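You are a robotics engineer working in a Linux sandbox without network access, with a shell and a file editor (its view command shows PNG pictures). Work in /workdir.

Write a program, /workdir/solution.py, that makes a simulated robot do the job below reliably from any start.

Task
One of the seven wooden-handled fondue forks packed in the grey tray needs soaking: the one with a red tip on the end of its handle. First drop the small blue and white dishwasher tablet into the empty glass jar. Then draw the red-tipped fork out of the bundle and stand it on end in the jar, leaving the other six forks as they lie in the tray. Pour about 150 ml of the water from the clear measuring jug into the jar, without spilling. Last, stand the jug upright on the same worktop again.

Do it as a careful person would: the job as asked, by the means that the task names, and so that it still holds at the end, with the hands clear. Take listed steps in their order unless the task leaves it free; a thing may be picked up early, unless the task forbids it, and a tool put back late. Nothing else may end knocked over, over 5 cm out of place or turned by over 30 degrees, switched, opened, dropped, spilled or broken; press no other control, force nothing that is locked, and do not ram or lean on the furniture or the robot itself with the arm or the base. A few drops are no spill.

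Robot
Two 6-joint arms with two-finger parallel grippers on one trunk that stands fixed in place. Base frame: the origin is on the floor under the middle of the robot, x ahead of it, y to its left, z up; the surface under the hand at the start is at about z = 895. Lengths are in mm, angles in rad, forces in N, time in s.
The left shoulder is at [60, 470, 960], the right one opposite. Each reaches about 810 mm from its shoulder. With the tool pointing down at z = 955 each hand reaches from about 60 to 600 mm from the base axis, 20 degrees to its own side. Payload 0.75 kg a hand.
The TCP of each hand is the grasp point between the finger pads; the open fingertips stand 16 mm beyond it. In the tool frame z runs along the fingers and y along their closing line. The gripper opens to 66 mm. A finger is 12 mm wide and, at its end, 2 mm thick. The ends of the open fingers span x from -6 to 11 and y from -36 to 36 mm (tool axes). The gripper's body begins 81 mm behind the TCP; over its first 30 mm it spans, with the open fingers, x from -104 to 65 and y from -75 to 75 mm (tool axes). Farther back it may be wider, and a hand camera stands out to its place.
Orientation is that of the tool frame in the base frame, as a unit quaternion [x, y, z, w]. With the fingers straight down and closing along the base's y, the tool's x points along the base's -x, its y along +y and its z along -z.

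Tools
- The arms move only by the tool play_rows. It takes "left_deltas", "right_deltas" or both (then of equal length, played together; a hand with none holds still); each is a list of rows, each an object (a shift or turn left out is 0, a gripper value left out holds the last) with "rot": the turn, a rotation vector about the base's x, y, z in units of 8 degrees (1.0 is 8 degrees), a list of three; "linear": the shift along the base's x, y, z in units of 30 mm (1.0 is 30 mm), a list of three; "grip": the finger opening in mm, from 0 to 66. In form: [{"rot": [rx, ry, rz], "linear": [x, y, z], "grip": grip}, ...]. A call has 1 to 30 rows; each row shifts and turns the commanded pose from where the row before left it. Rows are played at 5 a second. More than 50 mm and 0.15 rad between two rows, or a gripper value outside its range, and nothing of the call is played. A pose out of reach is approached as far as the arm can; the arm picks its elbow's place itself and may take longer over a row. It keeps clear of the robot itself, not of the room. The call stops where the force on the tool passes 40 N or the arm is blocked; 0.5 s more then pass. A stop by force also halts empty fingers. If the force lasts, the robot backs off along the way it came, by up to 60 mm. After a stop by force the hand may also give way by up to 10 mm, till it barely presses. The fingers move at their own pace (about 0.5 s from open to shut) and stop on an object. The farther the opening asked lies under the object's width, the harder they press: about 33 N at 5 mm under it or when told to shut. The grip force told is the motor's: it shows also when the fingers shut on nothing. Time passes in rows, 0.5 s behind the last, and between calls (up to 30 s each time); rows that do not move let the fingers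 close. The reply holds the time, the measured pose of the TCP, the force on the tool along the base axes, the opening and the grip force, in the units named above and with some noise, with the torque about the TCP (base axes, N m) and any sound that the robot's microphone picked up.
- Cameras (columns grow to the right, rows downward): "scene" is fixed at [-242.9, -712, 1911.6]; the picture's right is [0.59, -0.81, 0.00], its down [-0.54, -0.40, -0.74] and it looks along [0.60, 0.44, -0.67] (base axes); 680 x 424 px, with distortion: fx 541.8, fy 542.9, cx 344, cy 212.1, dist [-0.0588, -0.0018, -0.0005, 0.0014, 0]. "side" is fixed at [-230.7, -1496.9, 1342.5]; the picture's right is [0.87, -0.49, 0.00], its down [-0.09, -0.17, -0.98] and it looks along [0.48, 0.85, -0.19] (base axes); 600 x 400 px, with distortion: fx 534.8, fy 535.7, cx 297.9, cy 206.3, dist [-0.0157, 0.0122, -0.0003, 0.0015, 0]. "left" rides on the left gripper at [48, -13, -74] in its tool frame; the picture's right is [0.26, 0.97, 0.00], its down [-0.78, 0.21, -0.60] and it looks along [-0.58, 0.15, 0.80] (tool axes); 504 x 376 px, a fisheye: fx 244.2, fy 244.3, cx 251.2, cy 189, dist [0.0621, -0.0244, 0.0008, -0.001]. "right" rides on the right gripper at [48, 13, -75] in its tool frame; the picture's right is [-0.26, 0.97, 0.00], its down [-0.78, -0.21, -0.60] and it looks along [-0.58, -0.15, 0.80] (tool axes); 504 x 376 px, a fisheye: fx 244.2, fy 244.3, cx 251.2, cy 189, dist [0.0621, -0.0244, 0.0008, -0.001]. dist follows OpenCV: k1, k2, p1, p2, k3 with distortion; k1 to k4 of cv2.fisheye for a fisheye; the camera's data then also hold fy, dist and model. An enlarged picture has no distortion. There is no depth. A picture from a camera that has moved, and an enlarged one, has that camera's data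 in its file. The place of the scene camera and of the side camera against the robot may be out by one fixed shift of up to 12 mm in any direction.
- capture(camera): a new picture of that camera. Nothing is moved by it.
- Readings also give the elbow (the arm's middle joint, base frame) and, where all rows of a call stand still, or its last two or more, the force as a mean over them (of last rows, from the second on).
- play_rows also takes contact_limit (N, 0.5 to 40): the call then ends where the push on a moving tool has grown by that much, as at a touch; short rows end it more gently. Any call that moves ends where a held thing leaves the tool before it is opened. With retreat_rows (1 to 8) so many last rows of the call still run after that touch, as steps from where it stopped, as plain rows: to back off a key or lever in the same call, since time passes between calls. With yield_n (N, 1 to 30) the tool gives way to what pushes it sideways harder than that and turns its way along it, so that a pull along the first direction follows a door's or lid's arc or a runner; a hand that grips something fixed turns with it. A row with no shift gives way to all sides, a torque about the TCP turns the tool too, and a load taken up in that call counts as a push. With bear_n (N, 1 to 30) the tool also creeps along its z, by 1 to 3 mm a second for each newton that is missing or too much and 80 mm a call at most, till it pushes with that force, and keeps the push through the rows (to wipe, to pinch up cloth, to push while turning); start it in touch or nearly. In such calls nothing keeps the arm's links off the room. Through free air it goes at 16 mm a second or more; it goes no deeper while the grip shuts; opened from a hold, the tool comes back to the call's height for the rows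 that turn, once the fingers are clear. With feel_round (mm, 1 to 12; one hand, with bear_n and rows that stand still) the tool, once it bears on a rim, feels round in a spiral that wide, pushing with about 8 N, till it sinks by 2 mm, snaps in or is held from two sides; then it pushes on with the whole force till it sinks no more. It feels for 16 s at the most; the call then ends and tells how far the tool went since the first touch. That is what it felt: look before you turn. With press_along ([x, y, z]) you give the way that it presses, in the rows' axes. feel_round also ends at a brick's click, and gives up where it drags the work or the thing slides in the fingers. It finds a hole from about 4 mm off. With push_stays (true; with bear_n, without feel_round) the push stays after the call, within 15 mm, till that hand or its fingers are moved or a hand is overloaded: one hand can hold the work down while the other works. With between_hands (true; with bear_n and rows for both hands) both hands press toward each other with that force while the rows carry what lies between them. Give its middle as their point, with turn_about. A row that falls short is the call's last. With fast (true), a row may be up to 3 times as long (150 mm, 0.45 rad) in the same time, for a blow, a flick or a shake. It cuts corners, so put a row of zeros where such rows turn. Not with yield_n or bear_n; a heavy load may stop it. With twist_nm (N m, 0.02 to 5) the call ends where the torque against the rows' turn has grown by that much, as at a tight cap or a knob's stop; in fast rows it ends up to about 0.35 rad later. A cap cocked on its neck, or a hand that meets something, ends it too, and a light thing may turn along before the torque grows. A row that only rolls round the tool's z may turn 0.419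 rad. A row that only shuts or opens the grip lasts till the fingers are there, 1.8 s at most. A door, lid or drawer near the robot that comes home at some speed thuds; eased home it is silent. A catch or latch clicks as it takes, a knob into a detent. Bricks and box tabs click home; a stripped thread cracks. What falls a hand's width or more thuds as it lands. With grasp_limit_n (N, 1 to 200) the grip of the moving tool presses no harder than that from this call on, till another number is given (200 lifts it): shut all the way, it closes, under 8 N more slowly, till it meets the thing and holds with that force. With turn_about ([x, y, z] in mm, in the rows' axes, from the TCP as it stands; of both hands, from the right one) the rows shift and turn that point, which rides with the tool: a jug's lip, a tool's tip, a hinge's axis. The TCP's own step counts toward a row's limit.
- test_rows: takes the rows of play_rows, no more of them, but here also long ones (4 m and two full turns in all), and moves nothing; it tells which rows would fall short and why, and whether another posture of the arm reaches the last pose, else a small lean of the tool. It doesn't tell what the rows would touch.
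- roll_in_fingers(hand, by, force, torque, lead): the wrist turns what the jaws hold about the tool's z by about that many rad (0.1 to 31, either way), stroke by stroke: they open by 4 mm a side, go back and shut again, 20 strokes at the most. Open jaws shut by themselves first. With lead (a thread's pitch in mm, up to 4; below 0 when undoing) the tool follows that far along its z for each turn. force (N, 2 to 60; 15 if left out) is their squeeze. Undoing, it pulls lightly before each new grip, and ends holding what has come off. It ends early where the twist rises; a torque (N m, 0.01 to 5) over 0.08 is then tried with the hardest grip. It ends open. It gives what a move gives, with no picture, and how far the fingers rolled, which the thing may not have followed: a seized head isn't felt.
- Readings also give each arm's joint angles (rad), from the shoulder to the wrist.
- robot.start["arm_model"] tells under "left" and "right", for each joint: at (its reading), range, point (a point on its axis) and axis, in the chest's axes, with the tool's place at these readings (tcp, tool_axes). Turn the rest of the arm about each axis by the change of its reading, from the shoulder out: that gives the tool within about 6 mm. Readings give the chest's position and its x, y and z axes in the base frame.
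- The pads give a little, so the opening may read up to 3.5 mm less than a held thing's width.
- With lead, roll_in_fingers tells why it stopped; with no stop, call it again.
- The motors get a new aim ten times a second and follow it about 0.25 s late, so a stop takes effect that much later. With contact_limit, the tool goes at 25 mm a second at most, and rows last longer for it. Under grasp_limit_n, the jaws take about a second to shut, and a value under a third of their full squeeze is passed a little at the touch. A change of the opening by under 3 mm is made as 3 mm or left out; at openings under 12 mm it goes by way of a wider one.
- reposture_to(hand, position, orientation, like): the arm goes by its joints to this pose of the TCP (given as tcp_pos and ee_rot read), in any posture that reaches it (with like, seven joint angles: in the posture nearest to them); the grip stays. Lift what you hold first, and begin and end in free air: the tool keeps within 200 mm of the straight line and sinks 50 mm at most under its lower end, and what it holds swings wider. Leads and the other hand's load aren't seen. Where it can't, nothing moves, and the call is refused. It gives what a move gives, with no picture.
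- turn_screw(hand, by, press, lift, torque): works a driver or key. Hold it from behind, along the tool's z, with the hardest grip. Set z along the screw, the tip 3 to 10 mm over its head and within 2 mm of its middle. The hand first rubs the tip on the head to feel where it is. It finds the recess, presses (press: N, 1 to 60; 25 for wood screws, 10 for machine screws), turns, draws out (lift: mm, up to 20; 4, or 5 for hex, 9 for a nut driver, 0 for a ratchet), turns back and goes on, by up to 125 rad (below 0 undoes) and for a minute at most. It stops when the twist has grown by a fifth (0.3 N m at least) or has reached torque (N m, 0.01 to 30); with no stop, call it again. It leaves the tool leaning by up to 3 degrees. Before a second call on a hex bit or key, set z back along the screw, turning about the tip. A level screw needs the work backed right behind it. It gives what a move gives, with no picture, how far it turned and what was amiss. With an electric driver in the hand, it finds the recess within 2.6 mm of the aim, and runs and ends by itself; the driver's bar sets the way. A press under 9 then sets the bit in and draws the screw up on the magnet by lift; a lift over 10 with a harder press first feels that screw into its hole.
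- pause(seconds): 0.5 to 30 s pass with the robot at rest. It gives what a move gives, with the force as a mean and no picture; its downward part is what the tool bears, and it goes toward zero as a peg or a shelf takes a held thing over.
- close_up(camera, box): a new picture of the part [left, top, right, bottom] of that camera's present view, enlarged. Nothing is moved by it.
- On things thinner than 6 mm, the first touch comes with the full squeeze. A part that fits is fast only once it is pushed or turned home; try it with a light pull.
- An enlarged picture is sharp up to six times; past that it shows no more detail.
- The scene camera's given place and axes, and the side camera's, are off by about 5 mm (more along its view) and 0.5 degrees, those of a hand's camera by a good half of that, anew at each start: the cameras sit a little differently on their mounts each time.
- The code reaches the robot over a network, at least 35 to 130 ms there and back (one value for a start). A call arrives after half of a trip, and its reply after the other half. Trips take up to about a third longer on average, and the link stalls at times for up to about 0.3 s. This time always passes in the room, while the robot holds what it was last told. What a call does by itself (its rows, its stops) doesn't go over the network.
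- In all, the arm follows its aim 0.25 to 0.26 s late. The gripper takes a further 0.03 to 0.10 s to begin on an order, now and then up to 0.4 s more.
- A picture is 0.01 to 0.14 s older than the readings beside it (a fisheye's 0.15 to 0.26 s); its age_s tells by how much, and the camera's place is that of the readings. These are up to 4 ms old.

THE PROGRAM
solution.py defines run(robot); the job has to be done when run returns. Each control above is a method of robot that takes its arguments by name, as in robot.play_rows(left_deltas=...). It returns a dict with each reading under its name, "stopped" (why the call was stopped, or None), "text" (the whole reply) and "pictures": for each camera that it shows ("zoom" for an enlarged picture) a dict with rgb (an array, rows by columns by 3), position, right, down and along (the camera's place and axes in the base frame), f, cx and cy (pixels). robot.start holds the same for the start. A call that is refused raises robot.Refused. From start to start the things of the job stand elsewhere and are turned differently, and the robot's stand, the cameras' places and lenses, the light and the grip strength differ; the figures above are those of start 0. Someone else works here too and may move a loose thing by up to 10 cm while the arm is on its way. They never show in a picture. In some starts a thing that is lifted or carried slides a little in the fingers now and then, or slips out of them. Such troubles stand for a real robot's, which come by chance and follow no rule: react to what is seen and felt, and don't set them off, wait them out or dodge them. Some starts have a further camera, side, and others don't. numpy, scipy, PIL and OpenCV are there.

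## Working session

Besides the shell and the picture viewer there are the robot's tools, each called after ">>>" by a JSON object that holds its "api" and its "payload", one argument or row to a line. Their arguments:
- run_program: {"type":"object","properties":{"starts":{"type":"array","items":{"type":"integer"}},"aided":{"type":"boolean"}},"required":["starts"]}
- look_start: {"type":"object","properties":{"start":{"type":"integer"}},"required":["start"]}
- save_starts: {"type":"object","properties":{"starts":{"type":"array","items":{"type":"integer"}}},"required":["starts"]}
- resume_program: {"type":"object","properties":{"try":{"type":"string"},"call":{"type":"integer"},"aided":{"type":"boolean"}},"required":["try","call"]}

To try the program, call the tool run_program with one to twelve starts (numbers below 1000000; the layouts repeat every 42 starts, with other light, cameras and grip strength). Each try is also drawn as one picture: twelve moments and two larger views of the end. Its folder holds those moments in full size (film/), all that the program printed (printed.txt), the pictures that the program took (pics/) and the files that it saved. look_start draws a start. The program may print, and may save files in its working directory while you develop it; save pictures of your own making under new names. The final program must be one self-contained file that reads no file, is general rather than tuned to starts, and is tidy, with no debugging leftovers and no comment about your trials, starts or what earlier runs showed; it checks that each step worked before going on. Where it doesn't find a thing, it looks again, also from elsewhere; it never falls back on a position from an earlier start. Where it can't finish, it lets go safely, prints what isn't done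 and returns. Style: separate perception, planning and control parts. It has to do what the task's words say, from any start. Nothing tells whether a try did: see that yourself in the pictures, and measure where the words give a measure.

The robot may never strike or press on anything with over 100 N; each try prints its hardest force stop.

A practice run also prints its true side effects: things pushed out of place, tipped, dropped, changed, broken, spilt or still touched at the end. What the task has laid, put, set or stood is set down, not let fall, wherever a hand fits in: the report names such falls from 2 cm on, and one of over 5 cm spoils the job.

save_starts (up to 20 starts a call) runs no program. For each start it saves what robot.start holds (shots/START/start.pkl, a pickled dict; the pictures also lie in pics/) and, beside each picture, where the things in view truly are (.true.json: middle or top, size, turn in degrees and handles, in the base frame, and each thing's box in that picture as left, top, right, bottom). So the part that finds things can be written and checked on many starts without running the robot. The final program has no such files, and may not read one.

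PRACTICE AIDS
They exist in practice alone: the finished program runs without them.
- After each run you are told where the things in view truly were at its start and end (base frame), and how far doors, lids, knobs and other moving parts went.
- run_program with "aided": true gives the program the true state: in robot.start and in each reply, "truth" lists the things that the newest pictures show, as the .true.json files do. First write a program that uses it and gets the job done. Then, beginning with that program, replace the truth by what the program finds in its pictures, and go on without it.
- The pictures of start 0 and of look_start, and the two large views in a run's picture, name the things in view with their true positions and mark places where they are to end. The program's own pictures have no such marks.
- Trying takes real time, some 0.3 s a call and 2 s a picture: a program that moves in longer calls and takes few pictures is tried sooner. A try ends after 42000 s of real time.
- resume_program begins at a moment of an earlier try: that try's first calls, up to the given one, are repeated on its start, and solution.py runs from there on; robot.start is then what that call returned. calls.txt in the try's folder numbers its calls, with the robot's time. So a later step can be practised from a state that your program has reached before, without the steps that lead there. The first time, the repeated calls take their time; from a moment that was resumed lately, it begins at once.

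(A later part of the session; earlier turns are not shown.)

```bash
cd /workdir && cat parts/p_job.py
```

```text
# ======================================================================================
# Control: the job, step by step
# ======================================================================================

WANTED, SHORTFALL = 150.0, 22.0  # ml to pour, and by how much less is still about that
ATTEMPTS = 6
MOVED = 12.0  # a thing farther than this from where it was seen has been moved


class Load:
    """What a hand holds: the tool in its frame, the opening that lets it go, where it may be set down, and its shape."""

    def __init__(self, arm, grasp, opening, place, body):
        self.arm, self.opening, self.place, self.body = arm, opening, place, body
        self.grasp = self.first_grasp = grasp

    @property
    def pose(self):
        return self.arm.pose @ inverse(self.grasp)

    @property
    def held(self):
        """Its shape in the tool's frame."""
        return placed(inverse(self.grasp), self.body)


def need(value, trouble):
    if value is None:
        raise Trouble(trouble)
    return value


class Job:
    def __init__(self, robot):
        self.arms = [Arm(robot, side) for side in ("right", "left")]
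        self.eyes = Eyes(robot, self.arms)
        self.scene = self.load = None
        self.tablet_dropped = False
        self.home = None  # where the jug stood before it was first lifted
        self.full = self.water = None  # ml in the jug, before any pouring and now
        self.levels, self.pours = [], 0  # the water levels seen since the last pouring, and how many pourings there were
        self.last_looks = []  # pictures of the last step's outcome

    # ---- moving

    def travel(self, arm, goal, opening, held=NO_BALLS, grip=None):
        """Go to joint angles or a pose by a free way."""
        q, space = goal if goal.ndim == 1 else arm.kinematics.solve(goal), self.scene.space(arm, opening, held)
        path = None if np.isnan(q).any() or space.clearance(arm.q[None])[0] < -5 else space.joint_route(arm.q, q)
        arm.follow(need(path, f"the {arm.side} arm finds no free way"), grip=grip)

    def park(self, arm):
        q = Eyes.posture(arm, *Eyes.PARK)
        if np.abs(q - arm.q).max() > 0.1:
            self.travel(arm, q, arm.opening)
        if arm.opening < 60:
            arm.grip(66)

    def carry_jug(self, goal):
        path = carrying_route(self.scene, self.load.arm, self.load.grasp, self.load.pose, goal)
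        self.load.arm.follow(need(path, "the jug finds no free way"), 130, 0.45)

    def pick_up(self, load, least, most, force=200.0):
        """Shut the fingers and lift; the opening has to stay between least and most."""
        arm, start = load.arm, load.arm.pose
        if not least < arm.grip(0, force) < most:
            print("      missed", arm.opening)  #DBG
            self.back_off(arm, load.opening, start)
            raise Trouble("the fingers missed their hold")
        self.load, arm.holding, arm.burdened = load, True, load.body is JUG_BALLS
        seq = [arm.opening]  #DBG
        for height, speed in ((22, 30), (CARRY_HEIGHT, 60)):
            arm.straight(shifted(start, height * Z), speed)
            seq.append(arm.opening); height > 30 and print("      opening", seq)  #DBG
            if not least < arm.opening < most:
                print("      opening", seq)  #DBG
                self.lower(start @ inverse(load.grasp))
                raise Trouble("the hold did not bear")

    def let_go(self, opening):
        arm, self.load = self.load.arm, None
        arm.holding = arm.burdened = False
        arm.grip(opening)

    def back_off(self, arm, opening, T):
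        """Open the fingers and draw them out from round a thing, by way of the pose in which they lie free of it."""
        arm.grip(opening)
        arm.settle(T, 3, 3)
        arm.straight(withdrawn(T, 30), speed=40)
        arm.settle(withdrawn(T, 65), 8)

    def lower(self, place):
        """Bring the load down on a place under it, let go and back off."""
        load, arm = self.load, self.load.arm
        short = arm.creep(place @ load.grasp, -Z, 7, 8)
        print("   put down", place[:2, 3].round(), round(short, 1))  #DBG
        self.let_go(load.opening)
        slid = np.clip(arm.pose[2, 3] - (place @ load.first_grasp)[2, 3], 0, 25 * (load.body is JUG_BALLS))
        self.back_off(arm, load.opening, shifted(arm.pose, -slid * Z))

    def put_down(self):
        """Set what is held on its place, or the jug near it, and back off."""
        scene, load, arm, place = self.scene, self.load, self.load.arm, self.load.place
        self.park(scene.other(arm))
        if load.body is JUG_BALLS:
            place = scene.jug = need(plan_setting_down(scene, arm, load.grasp, load.opening, place), "there is no room for the jug")
            self.carry_jug(shifted(place, CARRY_HEIGHT * Z))
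        else:
            self.travel(arm, shifted(place, CARRY_HEIGHT * Z) @ load.grasp, arm.opening, load.held)
        arm.straight(shifted(place, 25 * Z) @ load.grasp)
        arm.settle(shifted(place, 25 * Z) @ load.grasp, 3, 2)
        self.lower(place)

    def recover(self):
        """From wherever a step broke off: get the hands clear, put down what is held, and park."""
        for arm in self.arms:
            arm.holding = False
            arm.wait(0.5)
            load = self.load if self.load and self.load.arm is arm else None
            if load and arm.opening < arm.EMPTY:
                self.let_go(arm.opening)
                load = None
            space = self.scene.space(arm, arm.opening, load.held if load else NO_BALLS, without=["other arm"] + ["jug"] * arm.burdened)
            for _ in range(6):
                if space.clearance(arm.q[None])[0] > 8 or ease(arm.kinematics, arm.q) < 0.05:
                    break
                arm.straight(shifted(arm.pose, 30 * Z) if load else withdrawn(arm.pose, 30), speed=40)
        if self.load:
            self.put_down()
        for arm in self.arms:
            self.park(arm)

    # ---- looking

    def take_in(self, cameras):
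        """Make the scene anew from pictures of the whole worktop; tells what is not to be seen, if anything."""
        views = [TopView(camera) for camera in cameras]
        jar, jug = find_vessels(cameras, views)
        if jar is None:
            return "the jar or the jug"
        tablet = None if self.tablet_dropped else find_tablet(cameras, beside=jar)
        scene = self.scene = Scene(self.arms, *covered_cells(views, Room.CELL), tablet, find_fork(cameras), jar, jug)
        scene.tablet_in_jar, scene.fork_in_jar = tablet_in(jar, cameras), standing_fork(jar, cameras)
        self.tablet_dropped = self.tablet_dropped or (tablet is None and scene.tablet_in_jar is not None)
        self.levels += jug_levels(jug, cameras)
        self.water = jug_volume(np.median(self.levels)) if self.levels else self.water
        print("   found", [None if T is None else T[:2, 3].round().tolist() for T in (scene.tablet, scene.fork, jar, jug)], round(yaw_of(jug) / DEG), "in jar", scene.tablet_in_jar is not None, scene.fork_in_jar is not None, "water", self.water and round(self.water))  #DBG
        missing = {"the tablet": tablet is None and not self.tablet_dropped, "the water": self.water is None,
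                   "the red-tipped fork": scene.fork is None and scene.fork_in_jar is None}
        return next((name for name, lost in missing.items() if lost), None)

    def tour(self, places):
        """The pictures that both hands take from those of some places that are free."""
        cameras = []
        for arm in self.arms:
            for place in places:
                q = Eyes.posture(arm, *place)
                if self.scene is None:
                    arm.follow([q])
                elif self.scene.space(arm, 66).clearance(q[None])[0] > 25:
                    self.travel(arm, q, 66)
                cameras += self.eyes.from_hand(arm)
            if self.scene is None:
                arm.follow([Eyes.posture(arm, *place) for place in (Eyes.SURVEY[0], Eyes.PARK)])
            self.park(arm)
        return cameras

    def look_over(self):
        """Find all things, from above and with both hands; where one is missing, from further places too."""
        if self.scene is None:
            cameras = self.eyes.survey()
        else:
            for arm in self.arms:
                self.park(arm)
            cameras = self.eyes.whole_worktop() + self.tour(Eyes.SURVEY)
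        cameras, self.last_looks = cameras + self.last_looks, []
        missing = self.take_in(cameras) and self.take_in(cameras + self.tour(Eyes.FURTHER))
        if missing:
            raise Trouble(f"{missing} is nowhere to be seen")

    def post(self, worker, poses, held, sights, across=None):
        """Bring the free hand to where it can watch the worker at the jar; returns its arm."""
        q = need(plan_post(self.scene, worker, poses, held, sights, across), "the jar cannot be watched from anywhere")
        self.travel(self.scene.other(worker), q, 66)
        return self.scene.other(worker)

    def look_at_jar(self, watcher):
        """Find the jar anew; tells how far it is from where it was thought to be."""
        scene, last = self.scene, self.scene.jar
        centre = apply(last, 65 * Z)
        cameras = self.eyes.from_hand(watcher, centre, 100) + self.eyes.from_above(centre, 190)
        scene.jar = need(refind_vessel(jar_outline, last, scene.jug, cameras), "the jar is not to be seen")
        return apart(scene.jar, last)

    # ---- the tablet

    def take_tablet(self):
        tablet = self.scene.tablet
        arm, grasp, width = need(plan_tablet(self.scene), "the tablet is out of reach")
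        self.travel(arm, shifted(tablet @ grasp, 90 * Z), width + 16, grip=width + 16)
        arm.straight(backed(tablet @ grasp, 60))
        for back in (24, 0):
            seen = need(find_tablet(self.eyes.from_hand(arm, tablet[:3, 3], 50), near=tablet), "the tablet has been moved")
            print("   tablet", arm.side, width, (seen - tablet)[:2, 3].round(1))  #DBG
            tablet = standing(*seen[:2, 3], yaw_of(tablet) + wrap(2 * (yaw_of(seen) - yaw_of(tablet))) / 2)
            G = backed(tablet @ grasp, back)
            arm.creep(G, G[:3, 2], 12)
        self.pick_up(Load(arm, grasp, width + 16, tablet, TABLET_BALLS), width - 5, width + 5, 15)

    def drop_tablet(self):
        self.take_tablet()
        scene, arm, held = self.scene, self.load.arm, balls([PAD], 22)
        for _ in range(ATTEMPTS):
            self.park(scene.other(arm))
            R = need(plan_drop(scene, arm), "the jar is out of reach")
            poses = drop_poses(scene.jar, R)
            self.travel(arm, poses[0], arm.opening, held)
            watcher = self.post(arm, poses, held, poses[:, :3, 3])
            if self.look_at_jar(watcher) > MOVED:
                continue
            over, inside = drop_poses(scene.jar, R)
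            arm.creep(inside, -Z, 20, 3)
            if self.look_at_jar(watcher) < 8:
                self.let_go(arm.opening + 9)
                arm.straight(over)
                self.last_looks = self.eyes.from_hand(watcher, apply(scene.jar, 30 * Z), 70)[-1:]
                return
            arm.straight(over)
        raise Trouble("the jar does not stay in its place")

    # ---- the fork

    def take_fork(self, holds):
        fork = self.scene.fork
        arm, grasp = need(plan_fork(self.scene, holds), "the fork is out of reach")
        view = fork_poses(fork, grasp)[0]
        self.travel(arm, shifted(view, 30 * Z), FORK_OPENING, grip=FORK_OPENING)
        arm.straight(view)
        for stage in ("over", "down", "shut"):
            seen = find_fork(self.eyes.from_hand(arm, apply(fork, 40 * Z), 60))
            if seen is None or apart(seen, fork) > (MOVED if stage == "over" else 5):
                raise Trouble("the fork has been moved")
            print("   fork", stage, arm.side, round(np.arccos(grasp[2, 2]) / DEG), (difference(arm.pose, seen @ grasp)[:3] @ seen[:3, :3]).round(1), round(apart(seen, fork), 1)) if stage == "shut" else None  #DBG
            fork = seen
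            _, over, G = fork_poses(fork, grasp)
            if stage == "over":
                arm.straight(shifted(over, 14 * Z), speed=40)
                arm.creep(over, -Z, 7, 1.2)
            elif stage == "down" and arm.creep(G, -Z, 5, 1.5) > 4:
                raise Trouble("the fingers do not get between the forks")
        self.pick_up(Load(arm, grasp, FORK_OPENING, fork, FORK_BALLS), 5, 13)

    def grasp_of_fork(self, arm, grasp, watcher):
        """How the hand holds the fork now."""
        fork = arm.pose @ inverse(grasp)
        cameras = self.eyes.from_hand(arm, apply(fork, 45 * Z), 60, trim=False)
        cameras += self.eyes.from_hand(watcher, apply(fork, 60 * Z), 80)
        seen = need(held_fork(fork, cameras), "the red tip is not to be seen in the fingers")
        print("   held", (apply(inverse(fork) @ seen, [[0, 0, 0], [0, 0, FORK_LENGTH]]) - [[0, 0, 0], [0, 0, FORK_LENGTH]]).round(1).tolist())  #DBG
        return inverse(seen) @ arm.pose

    def stand_fork(self):
        scene = self.scene
        holds = footholds(foreseen_direction(scene), scene.tablet_in_jar)
        self.take_fork(holds)
        arm, grasp = self.load.arm, self.load.grasp
        for _ in range(ATTEMPTS):
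            self.park(scene.other(arm))
            score, poses = plan_standing(scene, arm, grasp, holds)
            if not np.isfinite(score):
                raise Trouble("the fork cannot be brought over the jar")
            held, last, forks = placed(inverse(grasp), FORK_BALLS), scene.jar, poses[:4] @ inverse(grasp)
            self.travel(arm, poses[0], 10, held)
            sights = np.concatenate([apply(fork, np.outer([0, 50, 100], Z)) for fork in forks[[0, 3]]])
            watcher = self.post(arm, poses, held, sights)
            grasp = self.grasp_of_fork(arm, grasp, watcher)
            if self.look_at_jar(watcher) < MOVED:
                break
        else:
            raise Trouble("the jar does not stay in its place")
        entry, mouth, middle, down = [shifted(fork, (scene.jar - last)[:3, 3]) @ grasp for fork in forks]
        arm.settle(entry, 2.5)
        arm.straight(mouth, speed=40)
        arm.straight(middle, speed=40)
        arm.settle(middle, 3, 2)
        arm.straight(shifted(down, 12 * Z), speed=30)
        arm.creep(down, -Z, 6, 2.5)
        print("   down", difference(arm.pose, down)[:3].round(1), "prongs", (apply(arm.pose @ inverse(grasp), FORK_LENGTH * Z) - scene.jar[:3, 3]).round(1))  #DBG
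        self.let_go(FORK_OPENING)
        scene.fork_in_jar = inverse(scene.jar) @ down @ inverse(grasp)
        arm.grip(44)
        arm.straight(backed(down, 45), speed=40)
        self.park(arm)
        self.last_looks = self.eyes.from_hand(watcher)

    # ---- the jug

    def take_jug(self, arm, grasp, opening, place):
        scene = self.scene
        G, centre = scene.jug @ grasp, apply(scene.jug, [-25, 0, 70])
        self.travel(arm, withdrawn(G, 65), opening, grip=opening)
        for back, goal in ((65, 30), (30, 0)):
            cameras = self.eyes.from_hand(arm, centre, 100, trim=False) + self.eyes.from_above(centre, 170)
            seen = refind_vessel(jug_body_outline, scene.jug, scene.jar, cameras)
            if seen is None or apart(seen, scene.jug) > MOVED:
                scene.jug = scene.jug if seen is None else with_handle(seen, cameras)
                arm.straight(withdrawn(G, 65), speed=40)
                raise Trouble("the jug has been moved")
            arm.creep(withdrawn(G, goal), unit((withdrawn(G, goal) - withdrawn(G, back))[:3, 3]), 12, 2)
        self.pick_up(Load(arm, grasp, opening, place, JUG_BALLS), *((5.5, 13) if grasp[0, 3] < -60 else (2.8, 8)))
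        self.load.grasp = sagged(grasp)
        self.look_at_jug(arm)

    def look_at_jug(self, watcher):
        """Find how the jug lies in the fingers now; it must not have swung round."""
        load, centre = self.load, apply(self.load.pose, [-20, 0, 70])
        cameras = self.eyes.from_hand(watcher, centre, 105, trim=watcher is not load.arm)[-1:] + self.eyes.from_above(centre, 130)
        load.grasp = inverse(need(held_jug(load.pose, load.arm.pose, cameras), "the jug is not to be seen in the fingers")) @ load.arm.pose
        if np.linalg.norm(difference(load.grasp, load.first_grasp)[3:]) > 22 * DEG:
            raise Trouble("the jug has swung round in the fingers")

    def tip(self, direction, tilt, turn_speed):
        """Turn the jug about its lip to a tilt."""
        arm, now = self.load.arm, np.arccos(self.load.pose[2, 2])
        tilts = np.linspace(now, tilt, int(abs(tilt - now) / 0.05) + 2)[1:]
        arm.follow(arm.joints_along([pouring_pose(self.scene.jar, direction, t) @ self.load.grasp for t in tilts]), 150, turn_speed)

    def pour(self, direction):
        """One brisk dip, to the tilt at which the jug keeps just what is to stay in it."""
        scene, load, arm = self.scene, self.load, self.load.arm
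        full = self.full or self.water
        ready, end = brim_tilt(self.water) - 8 * DEG, brim_tilt(full - WANTED) + 1.5 * DEG
        self.carry_jug(pouring_pose(scene.jar, direction, 0))
        jugs = np.array([pouring_pose(scene.jar, direction, tilt * DEG) for tilt in (0, 30, 55, 70, 88)])
        sights = apply(jugs[2], [(48, 0, 140), (-48, 0, 140), (43, 0, 0), (-43, 0, 0), (45, 0, 70), (-45, 0, 70)])
        watcher = self.post(arm, jugs @ load.grasp, load.held, sights, direction)
        if self.look_at_jar(watcher) > MOVED:
            raise Trouble("the jar has been moved")
        self.look_at_jug(watcher)
        try:
            for tilt in (30 * DEG, ready - 8 * DEG, ready):
                self.tip(direction, tilt, 0.3)
                self.look_at_jug(watcher)
                arm.settle(pouring_pose(scene.jar, direction, tilt) @ load.grasp, 2.5)
            if self.look_at_jar(watcher) > 6:
                raise Trouble("the jar has been moved")
            if np.linalg.norm(apply(load.pose, JUG_LIP) - apply(pouring_pose(scene.jar, direction, ready), JUG_LIP)) > 9:
                raise Trouble("the jug's lip does not come over the jar")
            print("   water %.0f ready %.1f end %.1f [%d]" % (self.water, ready / DEG, end / DEG, len(self.eyes.robot.log)))  #DBG
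            self.full, self.water, self.levels, self.pours = full, full - WANTED, [], self.pours + 1
            self.tip(direction, end, 0.3)
            arm.wait(2)
            print("   read tilt %.1f" % (np.arccos(load.pose[2, 2]) / DEG), "lip", (apply(load.pose, JUG_LIP) - apply(scene.jar, JAR_HEIGHT * Z)).round(1))  #DBG
            self.tip(direction, ready, 0.5)
        finally:
            self.tip(direction, 0, 0.4)
        self.look_at_jug(watcher)
        self.eyes.from_hand(watcher, apply(scene.jar, 30 * Z), 65)  #DBG

    def fill_jar(self):
        """Pour, or else first set the jug where its handle can be taken from the side."""
        scene = self.scene
        self.home = scene.jug if self.home is None else self.home
        pourers = find_pourers(scene)
        plan = plan_pour(scene, pourers, 1.0)
        restaging = None if plan else plan_restaging(scene, pourers)
        if restaging is not None:
            print("   restage", restaging[0].side, restaging[1][:3, 3].round(), restaging[3][:2, 3].round(), round(yaw_of(restaging[3]) / DEG))  #DBG
            self.take_jug(*restaging)
        else:
            arm, grasp, direction = need(plan or plan_pour(scene, pourers, 0.0), "the jug is out of reach")
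            print("   pour", arm.side, grasp[:3, 3].round(), round(direction / DEG))  #DBG
            self.take_jug(arm, grasp, HANDLE_OPENING, self.home)
            self.pour(direction)
        self.put_down()

    # ---- the whole

    def still_to_do(self):
        """The steps whose outcome has not been seen, in their order, each with its words."""
        steps = [(self.tablet_dropped, self.drop_tablet, "dropping the tablet into the jar"),
                 (self.scene and self.scene.fork_in_jar is not None, self.stand_fork, "standing the fork in the jar"),
                 (self.pours > 1 or (self.pours and self.full - self.water > WANTED - SHORTFALL), self.fill_jar, "pouring the water")]
        return [(step, words) for done, step, words in steps if not done]

    def carry_out(self):
        """After each step, and after each mishap, look at everything and go on from what is seen."""
        tried = Counter()
        self.look_over()
        while self.still_to_do():
            step, words = self.still_to_do()[0]
            tried[words] += 1
            if tried[words] > ATTEMPTS:
                raise Trouble(f"{words} did not succeed")
            print("==", step.__name__, "[%d]" % len(self.eyes.robot.log))  #DBG
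            try:
                step()
            except Trouble as mishap:
                print(f"While {words}: {mishap}.")
                print("   at [%d]" % len(self.eyes.robot.log))  #DBG
                self.recover()
            self.look_over()


def run(robot):
    job = Job(robot)
    try:
        job.carry_out()
        print(f"Done: the tablet and the fork are in the jar, with about {job.full - job.water:.0f} ml of water.")
    except (Trouble, robot.Refused) as trouble:
        undone = [words for _, words in job.still_to_do()]
        print(f"Given up: {trouble}. Not done: {'; '.join(undone) or 'the last check'}.")
        try:
            if job.scene:
                job.recover()
        except (Trouble, robot.Refused) as trouble:
            print(f"The hands could not be cleared either: {trouble}.")
```

```bash
cd /workdir && cat parts/a_geometry.py parts/b_outline.py
```

```text
import copy
from collections import Counter

import cv2
import numpy as np
from scipy import ndimage, optimize
from scipy.sparse import csgraph
from scipy.spatial.transform import Rotation

# ======================================================================================
# Geometry: poses are 4 x 4 matrices, lengths mm, angles rad
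# ======================================================================================

X, Y, Z = np.eye(3)
DEG = np.pi / 180


def unit(v):
    v = np.asarray(v, float)
    return v / np.linalg.norm(v, axis=-1, keepdims=True)


def wrap(a):
    return (a + np.pi) % (2 * np.pi) - np.pi


def heading(yaw):
    return np.array([np.cos(yaw), np.sin(yaw), 0.0])


def rotation(vector):
    return cv2.Rodrigues(np.asarray(vector, float).reshape(3, 1))[0]


def rotvec(R):
    return Rotation.from_matrix(R).as_rotvec()


def pose(R=None, p=(0, 0, 0)):
    T = np.eye(4)
    if R is not None:
        T[:3, :3] = R
    T[:3, 3] = p
    return T


def inverse(T):
    return pose(T[:3, :3].T, -T[:3, :3].T @ T[:3, 3])


def apply(T, points):
    return np.asarray(points, float) @ T[:3, :3].T + T[:3, 3]


def shifted(T, shift):
    return pose(T[:3, :3], T[:3, 3] + shift)


def turned(T, vector, about):
    R = rotation(vector)
    return pose(R @ T[:3, :3], about + R @ (T[:3, 3] - about))


def nudged(T, six):
    """T shifted by six[:3] and turned about its own origin by six[3:], in the outer axes."""
    return pose(rotation(six[3:]) @ T[:3, :3], T[:3, 3] + six[:3])


def difference(A, B):
    """The six numbers that nudge B into A."""
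    return np.r_[A[:3, 3] - B[:3, 3], rotvec(A[:3, :3] @ B[:3, :3].T)]


def apart(A, B):
    return np.linalg.norm(A[:3, 3] - B[:3, 3])


def between(A, B, t):
    return nudged(A, t * difference(B, A))


def tool_axes(along, closing):
    """The tool's rotation with its fingers along one direction and closing near another."""
    z = unit(along)
    y = unit(closing - (closing @ z) * z)
    return np.column_stack([np.cross(y, z), y, z])


def tool_facing(yaw, lean):
    """Fingers down and leaning out towards yaw, with the camera looking that way."""
    return tool_axes(np.sin(lean) * heading(yaw) - np.cos(lean) * Z, heading(yaw + np.pi / 2))


class Kinematics:
    """One arm: waist, shoulder, elbow and a spherical wrist, measured off the robot's arm model."""

    def __init__(self, model, chest):
        used = [0, 1, 3, 4, 5, 6]
        point = np.array(model["point"])[used] + chest
        axis = np.array(model["axis"])[used]
        at = np.array(model["at"])[used]
        self.sign = np.array([1, 0, 0, 1, 0, 1]) * np.sign(axis[0, 2]) + np.array([0, 1, 1, 0, 1, 0])
        self.low, self.high = np.array(model["range"])[used].T
        self.shoulder = point[1]
        upper, fore = point[2] - point[1], point[4] - point[2]
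        self.upper, self.fore = np.linalg.norm(upper), np.linalg.norm(fore)
        self.hand = np.linalg.norm(np.array(model["tcp"]) + chest - point[4])
        out = heading(at[0] * self.sign[0])
        self.upper_zero = np.arctan2(upper @ out, upper[2]) - at[1]
        self.fore_zero = np.arctan2(fore @ out, fore[2]) - at[1] - at[2]

    def from_reading(self, angles):
        return np.array(angles, float)[[0, 1, 3, 4, 5, 6]] * self.sign

    @staticmethod
    def about(axis, angle):
        c, s = np.cos(angle), np.sin(angle)
        R = np.zeros(np.shape(angle) + (3, 3))
        i, j = (axis + 1) % 3, (axis + 2) % 3
        R[..., axis, axis], R[..., i, i], R[..., j, j], R[..., i, j], R[..., j, i] = 1, c, c, -s, s
        return R

    def chain(self, q):
        """Elbow, wrist, tool pose and joint axes for joint angles of shape (..., 6)."""
        q = np.asarray(q, float)
        waist = self.about(2, q[..., 0])
        upper = waist @ self.about(1, q[..., 1] + self.upper_zero)
        fore = waist @ self.about(1, q[..., 1] + q[..., 2] + self.fore_zero)
        rolled = fore @ self.about(2, q[..., 3])
        R = rolled @ self.about(1, q[..., 4]) @ self.about(2, q[..., 5])
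        elbow = self.shoulder + self.upper * upper[..., 2]
        wrist = elbow + self.fore * fore[..., 2]
        T = np.zeros(q.shape[:-1] + (4, 4))
        T[..., :3, :3], T[..., :3, 3], T[..., 3, 3] = R, wrist + self.hand * R[..., 2], 1
        axes = np.stack([waist[..., 2], waist[..., 1], waist[..., 1], fore[..., 2], rolled[..., 1], R[..., 2]], -2)
        return elbow, wrist, T, axes

    def forward(self, q):
        return self.chain(q)[2]

    def solve(self, T, flip=False):
        """Elbow-up joint angles for poses (..., 4, 4); NaN where the wrist is out of reach."""
        R = T[..., :3, :3]
        w = T[..., :3, 3] - self.hand * R[..., 2] - self.shoulder
        q = np.zeros(w.shape[:-1] + (6,))
        q[..., 0] = np.arctan2(w[..., 1], w[..., 0])
        d = np.linalg.norm(w, axis=-1)
        with np.errstate(invalid="ignore"):
            bend = np.arccos((d * d - self.upper ** 2 - self.fore ** 2) / (2 * self.upper * self.fore))
        lean = np.arccos(w[..., 2] / d) - np.arctan2(self.fore * np.sin(bend), self.upper + self.fore * np.cos(bend))
        q[..., 1] = lean - self.upper_zero
        q[..., 2] = lean + bend - self.fore_zero - q[..., 1]
        M = np.swapaxes(self.about(2, q[..., 0]) @ self.about(1, lean + bend), -1, -2) @ R
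        s = -1 if flip else 1
        q[..., 3] = np.arctan2(s * M[..., 1, 2], s * M[..., 0, 2])
        q[..., 4] = s * np.arccos(np.clip(M[..., 2, 2], -1, 1))
        q[..., 5] = np.arctan2(s * M[..., 2, 1], -s * M[..., 2, 0])
        return q

    def track(self, poses, q):
        """Joint angles along poses (n, 4, 4), each nearest to the one before, beginning near q."""
        both = np.stack([self.solve(poses), self.solve(poses, flip=True)], 1)
        path = []
        for pair in both:
            steps = wrap(pair - q)
            q = q + steps[np.argmin(np.abs(steps).sum(1))]
            path.append(q)

    def slack(self, q):
        """The least distance to a joint's end, in rad; negative where there is no solution."""
        room = np.minimum(q - self.low, self.high - q)
        room[..., 2] = np.minimum(room[..., 2], q[..., 2] + self.fore_zero - self.upper_zero)
        return np.nan_to_num(room.min(-1), nan=-1.0)


NO_BALLS = np.zeros((0, 4))  # bodies are arrays of balls (x, y, z, radius)


def unhidden(eye, points, body):
    """Which points are seen from eye past a body."""
    ahead = unit(points - eye) @ (body[:, :3] - eye).T
    along = np.clip(ahead, 0, np.linalg.norm(points - eye, axis=1, keepdims=True))
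    return np.all(((body[:, :3] - eye) ** 2).sum(1) - 2 * along * ahead + along ** 2 > body[:, 3] ** 2, 1)


class Camera:
    """A picture with its lens, the pose of the camera that took it, and the parts of the robot that may hide things."""

    def __init__(self, shot, screens=NO_BALLS):
        self.screens = screens
        self.rgb = np.array(shot["rgb"], np.float32)
        axes = np.column_stack([shot["right"], shot["down"], shot["along"]])
        self.told = pose(Rotation.from_matrix(axes).as_matrix(), shot["position"])
        self.T = self.told.copy()
        self.focal = np.array([shot["f"], shot.get("fy", shot["f"])], float)
        self.centre = np.array([shot["cx"], shot["cy"]], float)
        self.fisheye = shot.get("model") == "fisheye"
        self.dist = np.array(shot.get("dist", np.zeros(5)), float)
        self.size = np.array(self.rgb.shape[1::-1])

    @property
    def position(self):
        return self.T[:3, 3]

    def _bend(self, theta):
        t, k = theta * theta, self.dist
        return theta * (1 + t * (k[0] + t * (k[1] + t * (k[2] + t * k[3]))))

    def _distort(self, xy):
        x, y = xy[..., 0], xy[..., 1]
        k1, k2, p1, p2, k3 = self.dist
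        r = np.minimum(x * x + y * y, 1.5)
        g = 1 + r * (k1 + r * (k2 + r * k3))
        return np.stack([x * g + 2 * p1 * x * y + p2 * (r + 2 * x * x), y * g + p1 * (r + 2 * y * y) + 2 * p2 * x * y], -1)

    def project(self, points, T=None):
        T = self.T if T is None else T
        c = (np.asarray(points, float) - T[:3, 3]) @ T[:3, :3]
        if self.fisheye:
            r = np.maximum(np.hypot(c[..., 0], c[..., 1]), 1e-9)
            xy = c[..., :2] * (self._bend(np.minimum(np.arctan2(r, c[..., 2]), 1.45)) / r)[..., None]
        else:
            xy = self._distort(c[..., :2] / np.maximum(c[..., 2:], 1e-3))
        return xy * self.focal + self.centre

    def own_rays(self, pixels):
        """Unit rays through pixels, in the camera's axes."""
        seen = (np.asarray(pixels, float) - self.centre) / self.focal
        if self.fisheye:
            r = np.maximum(np.linalg.norm(seen, axis=-1, keepdims=True), 1e-9)
            theta = r.copy()
            for _ in range(6):
                theta += r - self._bend(theta)
            return np.concatenate([seen / r * np.sin(theta), np.cos(theta)], -1)
        xy = seen.copy()
        for _ in range(6):
            xy += seen - self._distort(xy)
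        return unit(np.concatenate([xy, np.ones_like(xy[..., :1])], -1))

    def rays(self, pixels):
        return self.own_rays(pixels) @ self.T[:3, :3].T

    def on_level(self, pixels, z):
        d = self.rays(pixels)
        return self.position + d * ((z - self.position[2]) / np.minimum(d[..., 2], -1e-3))[..., None]

    def sees(self, pixels, margin=2):
        inside = np.all((pixels >= margin) & (pixels <= self.size - 1 - margin), -1)
        if self.fisheye:
            inside &= np.linalg.norm((pixels - self.centre) / self.focal, axis=-1) < 1.06
        return inside

    def shows(self, points):
        """Which points lie in the picture and are not behind the robot."""
        return self.sees(self.project(points), 4) & unhidden(self.position, points, self.screens)


# ======================================================================================
# Perception: fitting the outline of a known shape to pictures
# ======================================================================================


def sample(image, pixels):
    """The picture's values at pixels of any shape (..., 2)."""
    flat = np.asarray(pixels, np.float32).reshape(-1, 2)
    rows = np.resize(flat, (len(flat) // 1024 + 1, 1024, 2))
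    values = cv2.remap(image, rows, None, cv2.INTER_LINEAR, borderMode=cv2.BORDER_REPLICATE)
    return values.reshape((-1,) + image.shape[2:])[:len(flat)].reshape(pixels.shape[:-1] + image.shape[2:])


def strokes(points, length=None):
    """A polyline as short straight pieces, shape (n, 2, 3)."""
    points = np.asarray(points, float)
    if length:
        parts = [np.linspace(a, b, max(round(np.linalg.norm(b - a) / length), 1), endpoint=False)
                 for a, b in zip(points, points[1:])]
        points = np.concatenate(parts + [points[-1:]])
    return np.stack([points[:-1], points[1:]], 1)


def edge_evidence(camera, ends, offsets, depth):
    """How much the picture differs between the two sides of each stroke, moved sideways by offsets."""
    tangent = ends[:, 1] - ends[:, 0]
    normal = unit(tangent[:, ::-1] * [1, -1] + 1e-9)
    step = offsets[1] - offsets[0]
    n = max(int(round(depth / step)), 2)
    across = offsets[0] + (np.arange(len(offsets) + 2 * n - 1) - n + 0.5) * step
    along = np.linspace(0.04, 0.96, 12)
    pixels = (ends[:, None, None, 0] + across[None, :, None, None] * normal[:, None, None]
              + along[None, None, :, None] * tangent[:, None, None])
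    values = sample(camera.rgb, pixels).astype(float)
    channels = np.stack([values.mean(-1), values[..., 0] - values[..., 2]], -1)
    floor = np.array([3.0, 3.0]) ** 2
    sums = [np.cumsum(np.pad((channels ** k).mean(2), ((0, 0), (1, 0), (0, 0))), 1) for k in (1, 2)]
    mean, square = [(s[:, n:] - s[:, :-n]) / n for s in sums]
    spread = np.maximum(square - mean ** 2, 0) + floor
    both = (spread[:, n:] + spread[:, :-n]) / 2 + (mean[:, n:] - mean[:, :-n]) ** 2 / 4
    score = (np.log(both) - np.log(spread[:, n:] * spread[:, :-n]) / 2).sum(-1)
    score[~camera.sees(pixels[:, n:-n + 1, 6], 3)] = 0
    return score, normal


def fit_outline(outline, cameras, start, spread, reaches, depth=3.0):
    """Adjust the numbers of a shape till its outline lies on edges in the pictures.

    outline(numbers, camera) gives strokes in space; it is searched for within each of reaches
    (mm) in turn. Returns the numbers and the mean evidence under each picture's strokes.
    """
    start, spread = np.array(start, float), np.array(spread, float)
    numbers = start.copy()
    for reach in reaches:
        grid = np.linspace(-reach, reach, 2 * int(np.clip(reach * 3, 8, 30)) + 1)
        scores, slopes, owner = [], [], []
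        for index, camera in enumerate(cameras):
            space = outline(numbers, camera)
            ends = camera.project(space)
            scale = camera.focal[0] / np.median(np.linalg.norm(space[:, 0] - camera.position, axis=1))
            score, normal = edge_evidence(camera, ends, grid * scale, max(depth * scale, 2.5))
            moved = [camera.project(outline(numbers + 0.01 * d, camera)) - ends for d in np.diag(spread)]
            used = camera.shows(space.mean(1))
            slopes.append((np.einsum("pnek,nk->np", moved, normal) / (0.02 * scale))[used])
            scores.append(np.sqrt(np.maximum(score[used], 0)))
            owner.append(np.full(used.sum(), index))
        score, slope, owner = np.concatenate(scores), np.concatenate(slopes), np.concatenate(owner)
        if len(score) < 4:
            return numbers, np.zeros(len(cameras))
        step, drawn = np.zeros(len(start)), (numbers - start) / spread
        for width in np.repeat(np.geomspace(reach * 0.7, max(reach / 8, 0.5), 6), 4):
            near = np.exp(-0.5 * ((grid - (slope @ step)[:, None]) / width) ** 2)
            odds = near * np.exp(6 * np.minimum(score, 1.5))
            total = odds.sum(1) + 1e-9
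            trust = total / (total + 20 * near.sum(1) + 1e-9) / max(width / 2, 0.5) ** 2
            aim = odds @ grid / total
            step = np.linalg.solve((slope.T * trust) @ slope + np.eye(len(start)), (slope.T * trust) @ aim - drawn)
        numbers = numbers + step * spread
    near = np.abs(grid - (slope @ step)[:, None]) < 0.8
    under = (score * near).max(1)
    return numbers, np.array([under[owner == i].mean() if (owner == i).any() else 0.0 for i in range(len(cameras))])
```

```bash
cd /workdir && cat parts/d_things.py parts/e_water.py
```

```text
# ======================================================================================
# Perception: the things of the job. Each has a frame at the middle of its foot, z upward;
# the jug's spout lies along x; the fork's frame is at its red tip, with z towards the prongs.
# ======================================================================================

TABLET_SIZE = np.array([36.0, 26.0, 14.0])
JAR_HEIGHT, JAR_FLOOR, JAR_MOUTH = 125.0, 6.0, 35.0
JAR_PROFILE = np.array([(43, 2), (44, 10), (44, 97), (38, 110), (38, JAR_HEIGHT)])  # radius, height
JUG_HEIGHT = 140.0
JUG_PROFILE = np.array([(43, 1), (48, JUG_HEIGHT)])
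JUG_HANDLE = np.array([(-52, 0, 118.7), (-73, 0, 117.5), (-83, 0, 114), (-88, 0, 105), (-87.3, 0, 87),
                       (-86.7, 0, 68), (-86, 0, 50), (-82, 0, 40), (-73, 0, 34.5), (-50, 0, 30)])
HANDLE_RADIUS = 6.2
FORK_LENGTH, FORK_HANDLE, FORK_RADIUS = 246.0, 100.0, 5.0
SURE = 0.95  # the evidence under an outline that shows a vessel is there


def standing(x, y, yaw=0.0, height=0.0):
    return pose(rotation(yaw * Z), on_top([x, y], height))


def yaw_of(T):
    return np.arctan2(T[1, 0], T[0, 0])


def ring(radius, height, angles):
    return np.stack(np.broadcast_arrays(radius * np.cos(angles), radius * np.sin(angles), height), -1)


def facing_arc(eye, radius, height, half=70 * DEG, count=8):
    """The part of a level circle that faces the eye."""
    return strokes(ring(radius, height, np.arctan2(eye[1], eye[0]) + np.linspace(-half, half, count + 1)))


def vessel_outline(profile, eye):
    """Flanks, rim and foot of a round vessel, as seen from eye in its own frame."""
    heights = np.linspace(profile[0, 1] + 4, profile[-1, 1], 9)
    radii = np.interp(heights, profile[:, 1], profile[:, 0])
    bearing, aside = np.arctan2(eye[1], eye[0]), np.arccos(np.minimum(radii / np.hypot(*eye[:2]), 0.9))
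    flanks = [strokes(ring(radii, heights, bearing + side * aside)) for side in (-1, 1)]
    return np.concatenate(flanks + [strokes(ring(*profile[-1], np.linspace(0.4, 2 * np.pi - 0.4, 19))),
                                    facing_arc(eye, *profile[0])])


def tube_outline(line, radius, eye):
    """The two flanks of a round bar along a line of points."""
    pieces = strokes(line)
    aside = radius * unit(np.cross(pieces[:, 1] - pieces[:, 0], pieces.mean(1) - eye))[:, None]
    return np.concatenate([pieces + aside, pieces - aside])


def jar_outline(eye):
    return vessel_outline(JAR_PROFILE, eye)


def jug_body_outline(eye):
    return vessel_outline(JUG_PROFILE, eye)


def jug_outline(eye):
    return np.concatenate([jug_body_outline(eye), tube_outline(JUG_HANDLE, HANDLE_RADIUS, eye)])


def tablet_outline(eye):
    """The border of the blue upper half."""
    sides = []
    for out, along in ((X, Y), (-X, Y), (Y, X), (-Y, X)):
        middle = out * TABLET_SIZE / 2
        height = TABLET_SIZE[2] / (2 if (eye - middle) @ out > 0 else 1)
        sides.append(strokes(middle + height * Z + np.outer(np.linspace(-0.4, 0.4, 4), along * TABLET_SIZE)))
    return np.concatenate(sides)


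def fork_outline(eye):
    across = unit(np.cross(Z, eye)) * FORK_RADIUS * 0.7
    ends = [[[*across[:2], z], [*-across[:2], z]] for z in (0.0, 10.0)]
    return np.concatenate([tube_outline(np.outer(np.linspace(2, FORK_HANDLE - 5, 9), Z), FORK_RADIUS, eye), ends])


def fit_thing(shape, T, cameras, shift, turn, reaches, depth=3.0, about=(0, 0, 0)):
    """Refine a thing's pose, doubtful by shift (mm) and turn (rad) along the base's axes; also the evidence."""
    spread = np.r_[np.broadcast_to(shift, 3), np.broadcast_to(turn, 3)].astype(float)
    free, pivot = spread > 0, pose(p=about)

    def moved(numbers):
        six = np.zeros(6)
        six[free] = numbers
        return nudged(T @ pivot, six) @ inverse(pivot)

    def outline(numbers, camera):
        P = moved(numbers)
        return apply(P, shape(apply(inverse(P), camera.position)))

    cameras = [c for c in cameras if c.shows(outline(0 * spread[free], c).mean(1)).mean() > 0.3]
    if not cameras:
        return T, 0.0
    numbers, evidence = fit_outline(outline, cameras, 0 * spread[free], spread[free], reaches, depth)
    return moved(numbers), float(np.mean(np.sort(evidence)[::-1][:len(evidence) // 2 + 1]))


def grid(low, high, step):
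    return np.stack(np.meshgrid(*[np.arange(a, b, step) for a, b in zip(low, high)]), -1).reshape(-1, 2)


def peaks(points, scores, apart, count):
    """The best points, no two of them near each other."""
    chosen = []
    while len(chosen) < count and len(points):
        chosen.append(points[np.argmax(scores)])
        far = np.linalg.norm(points - chosen[-1], axis=1) > apart
        points, scores = points[far], scores[far]
    return chosen


def veiled_places(views, places, count):
    """Those of some places where something round, pale and of a jar's size dims the worktop's speckle."""
    turn = np.r_[np.linspace(-90, 90, 7), [-90, 90] * 3, np.linspace(90, 270, 7)] * DEG
    height = np.r_[np.zeros(7), np.repeat([30, 60, 90], 2), np.full(7, 120)]
    scores = np.zeros(len(places))
    for view in views:
        eye = view.camera.position
        angles = np.arctan2(eye[1] - places[:, 1], eye[0] - places[:, 0])[:, None] + turn

        def behind(layer, radius):
            points = on_top(places)[:, None] + ring(radius, height, angles)
            ground = eye + (points - eye) * ((eye[2] - TOP) / np.maximum(eye[2] - points[..., 2], 1))[..., None]
            return sample(np.pad(layer[1:-1, 1:-1].astype(np.float32), 1), (ground[..., :2] - MAP_FROM)[..., ::-1])

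        colour = blur(view.rgb, 3)
        pale = (np.ptp(colour, axis=-1) < 0.25 * colour.max(-1)) & (colour.max(-1) > 60) & (view.detail > 0.25)
        inside = behind(view.bare, 32) + behind(view.bare, 12)
        scores += (behind(view.bare, 57) * behind(pale & ~view.bare, 32) - 0.5 * inside).sum(1)
    return peaks(places[scores > 0], scores[scores > 0], 50, count)


def handle_yaw(xy, cameras):
    """The jug's turn at which its handle is best seen."""
    yaws = np.arange(0, 360, 4) * DEG
    poses, total = [standing(*xy, yaw) for yaw in yaws], np.zeros(len(yaws))
    for camera in cameras:
        space = [apply(T, tube_outline(JUG_HANDLE, HANDLE_RADIUS, apply(inverse(T), camera.position))) for T in poses]
        scale = camera.focal[0] / np.linalg.norm(on_top(xy, 70) - camera.position)
        ends = camera.project(np.concatenate(space))
        score = edge_evidence(camera, ends, np.linspace(-2, 2, 7) * scale, max(4 * scale, 2.5))[0]
        score = np.minimum(np.sqrt(np.maximum(score.max(1), 0)), 1.2).reshape(len(yaws), 2, -1).min(1).mean(1)
        total += score - np.median(score)
    return yaws[np.argmax(total)]


def vessel_fits(shape, places, cameras):
    """(evidence, pose) of a round vessel fitted at each place, the best first."""
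    fits = [fit_thing(shape, standing(*xy), cameras, (8, 8, 0), 0, (16, 6, 3))[::-1] for xy in places]
    return sorted(fits, key=lambda fit: -fit[0])


def with_handle(body, cameras):
    """The jug's whole pose, given that of its round body."""
    T = standing(*body[:2, 3], handle_yaw(body[:2, 3], cameras))
    return fit_thing(jug_outline, T, cameras, (2, 2, 0), (0, 0, 0.1), (5, 2))[0]


def find_vessels(cameras, views):
    """The jar and the jug, anywhere on the worktop; None for both if one is missing."""
    places = veiled_places(views, grid([250, -430], [720, 340], 6), 5)
    pairs = [(min(a, b), a + b, jar, jug) for a, jar in vessel_fits(jar_outline, places, cameras)
             for b, jug in vessel_fits(jug_body_outline, places, cameras) if np.linalg.norm(jar[:2, 3] - jug[:2, 3]) > 80]
    weaker, _, jar, jug = max(pairs, key=lambda pair: pair[1], default=(0, 0, None, None))
    return (jar, with_handle(jug, cameras)) if weaker > SURE else (None, None)


def refind_vessel(shape, last, other, cameras):
    """A vessel that stood at last and may have been moved a hand's width, though not onto the other; or None."""
    fits = vessel_fits(shape, [last[:2, 3]], cameras)
    if fits[0][0] < SURE + 0.15:
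        places = last[:2, 3] + grid([-126, -126], [127, 127], 6)
        places = places[np.linalg.norm(places - other[:2, 3], axis=1) > 80]
        fits += vessel_fits(shape, veiled_places([TopView(camera) for camera in cameras], places, 3), cameras)
        fits.sort(key=lambda fit: -fit[0])
    print("      refind", [(round(e, 2), (T[:2, 3] - last[:2, 3]).round(1).tolist()) for e, T in fits[:2]])  #DBG
    return fits[0][1] if fits[0][0] > SURE - 0.07 else None


def held_jug(expected, tool, cameras):
    """The jug in the fingers, where it may have slid or swung round; or None."""
    def fit(T):
        return fit_thing(jug_outline, T, cameras, 2.5, 0.08, (10, 5, 2), about=apply(inverse(expected), tool[:3, 3]))[::-1]

    fits = [fit(expected)]
    if fits[0][0] < SURE + 0.15:
        for swivel, swing in grid([-48, -48], [49, 49], 16) * DEG:
            T = turned(expected, swing * tool[:3, 1], tool[:3, 3])
            fits += [fit(turned(T @ pose(p=-slide * Z), swivel * T[:3, 2], tool[:3, 3])) for slide in (0, 18)]
    evidence, T = max(fits, key=lambda fit: fit[0])
    print("      held", round(evidence, 2), len(fits), (difference(inverse(expected) @ T, np.eye(4)) * [1, 1, 1, 57, 57, 57]).round().astype(int), "tilt", round(np.arccos(T[2, 2]) / DEG, 1))  #DBG
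    return T if evidence > SURE - 0.07 else None


def patches(mask):
    """The pixels of each connected part of a mask."""
    _, labels, stats, _ = cv2.connectedComponentsWithStats(mask.astype(np.uint8))
    return [np.argwhere(labels == label)[:, ::-1] for label in np.flatnonzero(stats[1:, cv2.CC_STAT_AREA] >= 6) + 1]


def colour_blobs(camera, mask, height, least, most):
    """Patches of a mask with an area between least and most (mm2), as points at a height over the worktop."""
    blobs = []
    for pixels in patches(mask):
        points = camera.on_level(pixels, TOP + height)
        area = len(pixels) * (np.linalg.norm(points.mean(0) - camera.position) / camera.focal[0]) ** 2
        if least < area < most and camera.sees(pixels).all() and np.all(np.abs(points.mean(0)[:2] - [450, -50]) < [330, 560]):
            blobs.append(points)
    return blobs


def agreed(points, within):
    """The mean of the largest group of points that lie together, or None."""
    if not len(points):
        return None
    points = np.array(points)
    near = np.linalg.norm(points[:, None] - points, axis=-1) < within
    return points[near[np.argmax(near.sum(1))]].mean(0)


def channels(camera):
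    return np.moveaxis(blur(camera.rgb, 0.7) + 8, -1, 0)


def find_tablet(cameras, near=None, beside=None):
    """The tablet on the worktop, where it is near a pose that it had, or not in a jar that it lies beside; or None."""
    middles = []
    for camera in cameras:
        r, g, b = channels(camera)
        blue = (b > 1.35 * r) & (g > 1.15 * r) & (b > g) & (b > 70)
        middles += [blob.mean(0) for blob in colour_blobs(camera, blue, 11, 300, 1700)]
    middle = agreed([middle for middle in middles if (near is None or np.linalg.norm(middle[:2] - near[:2, 3]) < 12)
                     and (beside is None or np.linalg.norm(middle[:2] - beside[:2, 3]) > 48)], 15)
    if middle is None:
        return None
    fits = [fit_thing(tablet_outline, standing(*middle[:2], yaw), cameras, (4, 4, 0), (0, 0, 0.3), (6, 3, 1.5), 2.0)
            for yaw in np.arange(0, 180, 30) * DEG]
    return max(fits, key=lambda fit: fit[1])[0]


def tablet_in(jar, cameras):
    """Where on the jar's floor the tablet lies, either side up, in the jar's frame; or None."""
    places = grid([-22, -22], [23, 23], 2)
    places = np.pad(places[np.linalg.norm(places, axis=1) < 23], ((0, 0), (0, 1)))
    turn = np.arange(8) * np.pi / 4
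    lump = np.concatenate([ring(11, JAR_FLOOR + 3, turn), ring(11, JAR_FLOOR + 12, turn), ring(4, JAR_FLOOR + 8, turn)])
    shares = []
    for camera in cameras:
        pixels = camera.project(apply(jar, places[:, None] + lump))
        if camera.sees(pixels).all():
            colour = blur(camera.rgb, 1.5 * camera.focal[0] / np.linalg.norm(jar[:3, 3] - camera.position)) + 8
            floor = camera.project(apply(jar, ring(36, np.array([[10], [25]]), np.arange(24) * np.pi / 12)))
            seen = sample(colour, pixels) / np.median(sample(colour, floor), (0, 1))
            shares.append((((seen[..., 2] > 1.2 * seen[..., 0]) & (seen[..., 2] > 1)) | (seen.min(-1) > 1.22)).mean(1))
    print("      tablet shares", [round(float(s.max()), 2) for s in shares])  #DBG
    showing = [share for share in shares if share.max() > 0.7]
    if 2 * len(showing) <= len(shares):
        return None
    share = np.mean(showing, 0)
    return places[share > share.max() - 0.05].mean(0)


def red_mask(camera):
    r, g, b = channels(camera)
    return (r > 1.75 * g) & (b > 0.8 * g) & (r > 60)


def red_tips(camera, height):
    return [blob.mean(0) for blob in colour_blobs(camera, red_mask(camera), height, 30, 260)]


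def red_misses(camera, tips):
    """How far each of some points lies from the nearest line of sight to something small and red."""
    sight = tips - camera.position
    misses = np.full(len(tips), np.inf)
    for pixels in patches(red_mask(camera)):
        area = len(pixels) * (np.linalg.norm(sight, axis=1) / camera.focal[0]) ** 2
        miss = np.linalg.norm(np.cross(sight, camera.rays(pixels.mean(0))), axis=1)
        misses = np.where((area > 15) & (area < 300), np.minimum(misses, miss), misses)
    return misses


def find_fork(cameras):
    """The red-tipped fork with its handle resting on the tray's rim, or None."""
    tip = agreed([tip for camera in cameras for tip in red_tips(camera, 36)], 8)
    if tip is None:
        return None
    ways = [np.cos(7 * DEG) * heading(yaw) - np.sin(7 * DEG) * Z for yaw in np.arange(0, 360, 1.5) * DEG]
    lines = tip + np.array(ways)[:, None] * np.arange(10, FORK_HANDLE - 10, 2)[:, None]
    wood = 0
    for camera in cameras:
        r, _, b = channels(camera)
        pixels = camera.project(lines)
        wood = wood + ((sample(r / b, pixels) > 1.3) & camera.sees(pixels)).mean(1)
    way = ways[np.argmax(ndimage.gaussian_filter1d(wood, 1.5, mode="wrap"))]
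    T = pose(tool_axes(way, Z), tip - 4.5 * way - Z)
    return fit_thing(fork_outline, T, cameras, (2, 2, 1), (0.01, 0.01, 0.03), (3, 1.5), 2.0)[0]


def held_fork(expected, cameras):
    """The fork in the fingers, where it may have slid or swivelled a little; None if its red tip is not there."""
    slides = np.arange(-30, 31.0)
    misses = np.min([red_misses(camera, apply(expected, np.outer(slides + 4.5, Z))) for camera in cameras[:2]], 0)
    if misses.min() > 6:
        return None
    T = expected @ pose(p=slides[np.argmin(misses)] * Z)
    return fit_thing(fork_outline, T, cameras, 2, 0.06, (6, 3, 1.5), 2.0, about=FORK_HANDLE / 2 * Z)[0]


def leaning_fork(yaw, lean):
    """The fork in the jar's frame, with its prongs on the floor and its stem on the rim."""
    up = np.sin(lean) * heading(yaw) + np.cos(lean) * Z
    prongs = (JAR_MOUTH - 2) * heading(yaw) + JAR_HEIGHT * Z - up * (JAR_HEIGHT - JAR_FLOOR) / up[2]
    return pose(tool_axes(-up, heading(yaw + np.pi / 2)), prongs + FORK_LENGTH * up)


def standing_fork(jar, cameras):
    """How the fork leans in the jar, in the jar's frame; None unless two pictures show its red tip up there."""
    forks = np.array([leaning_fork(yaw, lean) for yaw, lean in grid([0, 2], [360, 35], 3) * DEG])
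    tips = apply(jar, forks[:, :3, 3] + 4.5 * forks[:, :3, 2])
    votes = np.sum([np.maximum(1 - (red_misses(camera, tips) / 25) ** 2, 0) for camera in cameras], 0)
    print("      standing votes", votes.max().round(2), len(cameras))  #DBG
    return forks[np.argmax(votes)] if votes.max() > 1.2 else None


# ======================================================================================
# Perception: the water. Levels are heights over a vessel's foot, volumes are in ml.
# ======================================================================================

JUG_SLICES = np.arange(4.25, JUG_HEIGHT, 0.5)  # the heights of thin layers of the jug's inside


def jug_bore(height):
    return 40 + 5 * np.asarray(height) / JUG_HEIGHT


def jug_volume(level):
    return np.interp(level, JUG_SLICES + 0.25, np.cumsum(np.pi * jug_bore(JUG_SLICES) ** 2 * 0.5e-3))


def brim_tilt(volume):
    """The tilt at which so much water in the jug just reaches its lip."""
    tilts, r = np.arange(88, 4, -1) * DEG, jug_bore(JUG_SLICES)
    chord = np.clip((jug_bore(JUG_HEIGHT) - (JUG_HEIGHT - JUG_SLICES) / np.tan(tilts)[:, None]) / r, -1, 1)
    kept = (r ** 2 * (np.arccos(chord) - chord * np.sqrt(1 - chord ** 2))).sum(1) * 0.5e-3
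    return np.interp(volume, kept, tilts)


def wall_picture(camera, vessel, bore, heights, half):
    """The near inside wall of a vessel, unrolled: brightness by height and bearing."""
    eye = apply(inverse(vessel), camera.position)
    angles = np.arctan2(eye[1], eye[0]) + np.linspace(-half, half, 101)
    pixels = camera.project(apply(vessel, ring(bore(heights)[:, None], heights[:, None], angles)))
    return np.log(sample(camera.rgb, pixels).mean(-1) + 10)


def jug_levels(jug, cameras):
    """The level in the standing jug, where its wall turns darker upward, from each picture that shows it."""
    heights, levels = np.arange(10, 125, 0.5), []
    for camera in cameras:
        if not camera.sees(camera.project(apply(jug, jug_body_outline(apply(inverse(jug), camera.position))))).all():
            continue
        T, evidence = fit_thing(jug_body_outline, jug, [camera], (1, 1, 0), 0, (3, 2))
        wall = wall_picture(camera, T, jug_bore, heights, 50 * DEG)
        step = np.median(-ndimage.gaussian_filter1d(wall, 2, axis=0, order=1), 1)
        if evidence > SURE and step.max() > 0.008:
            def surface(numbers, _):
                return apply(T, strokes(ring(jug_bore(numbers[0]) - 0.3, numbers[0], np.linspace(0, 2 * np.pi, 37))))
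            levels.append(fit_outline(surface, [camera], [heights[np.argmax(step)]], [2], (2, 1.5), 2.0)[0][0])
    print("      levels", np.round(levels, 1).tolist())  #DBG
    return levels
```

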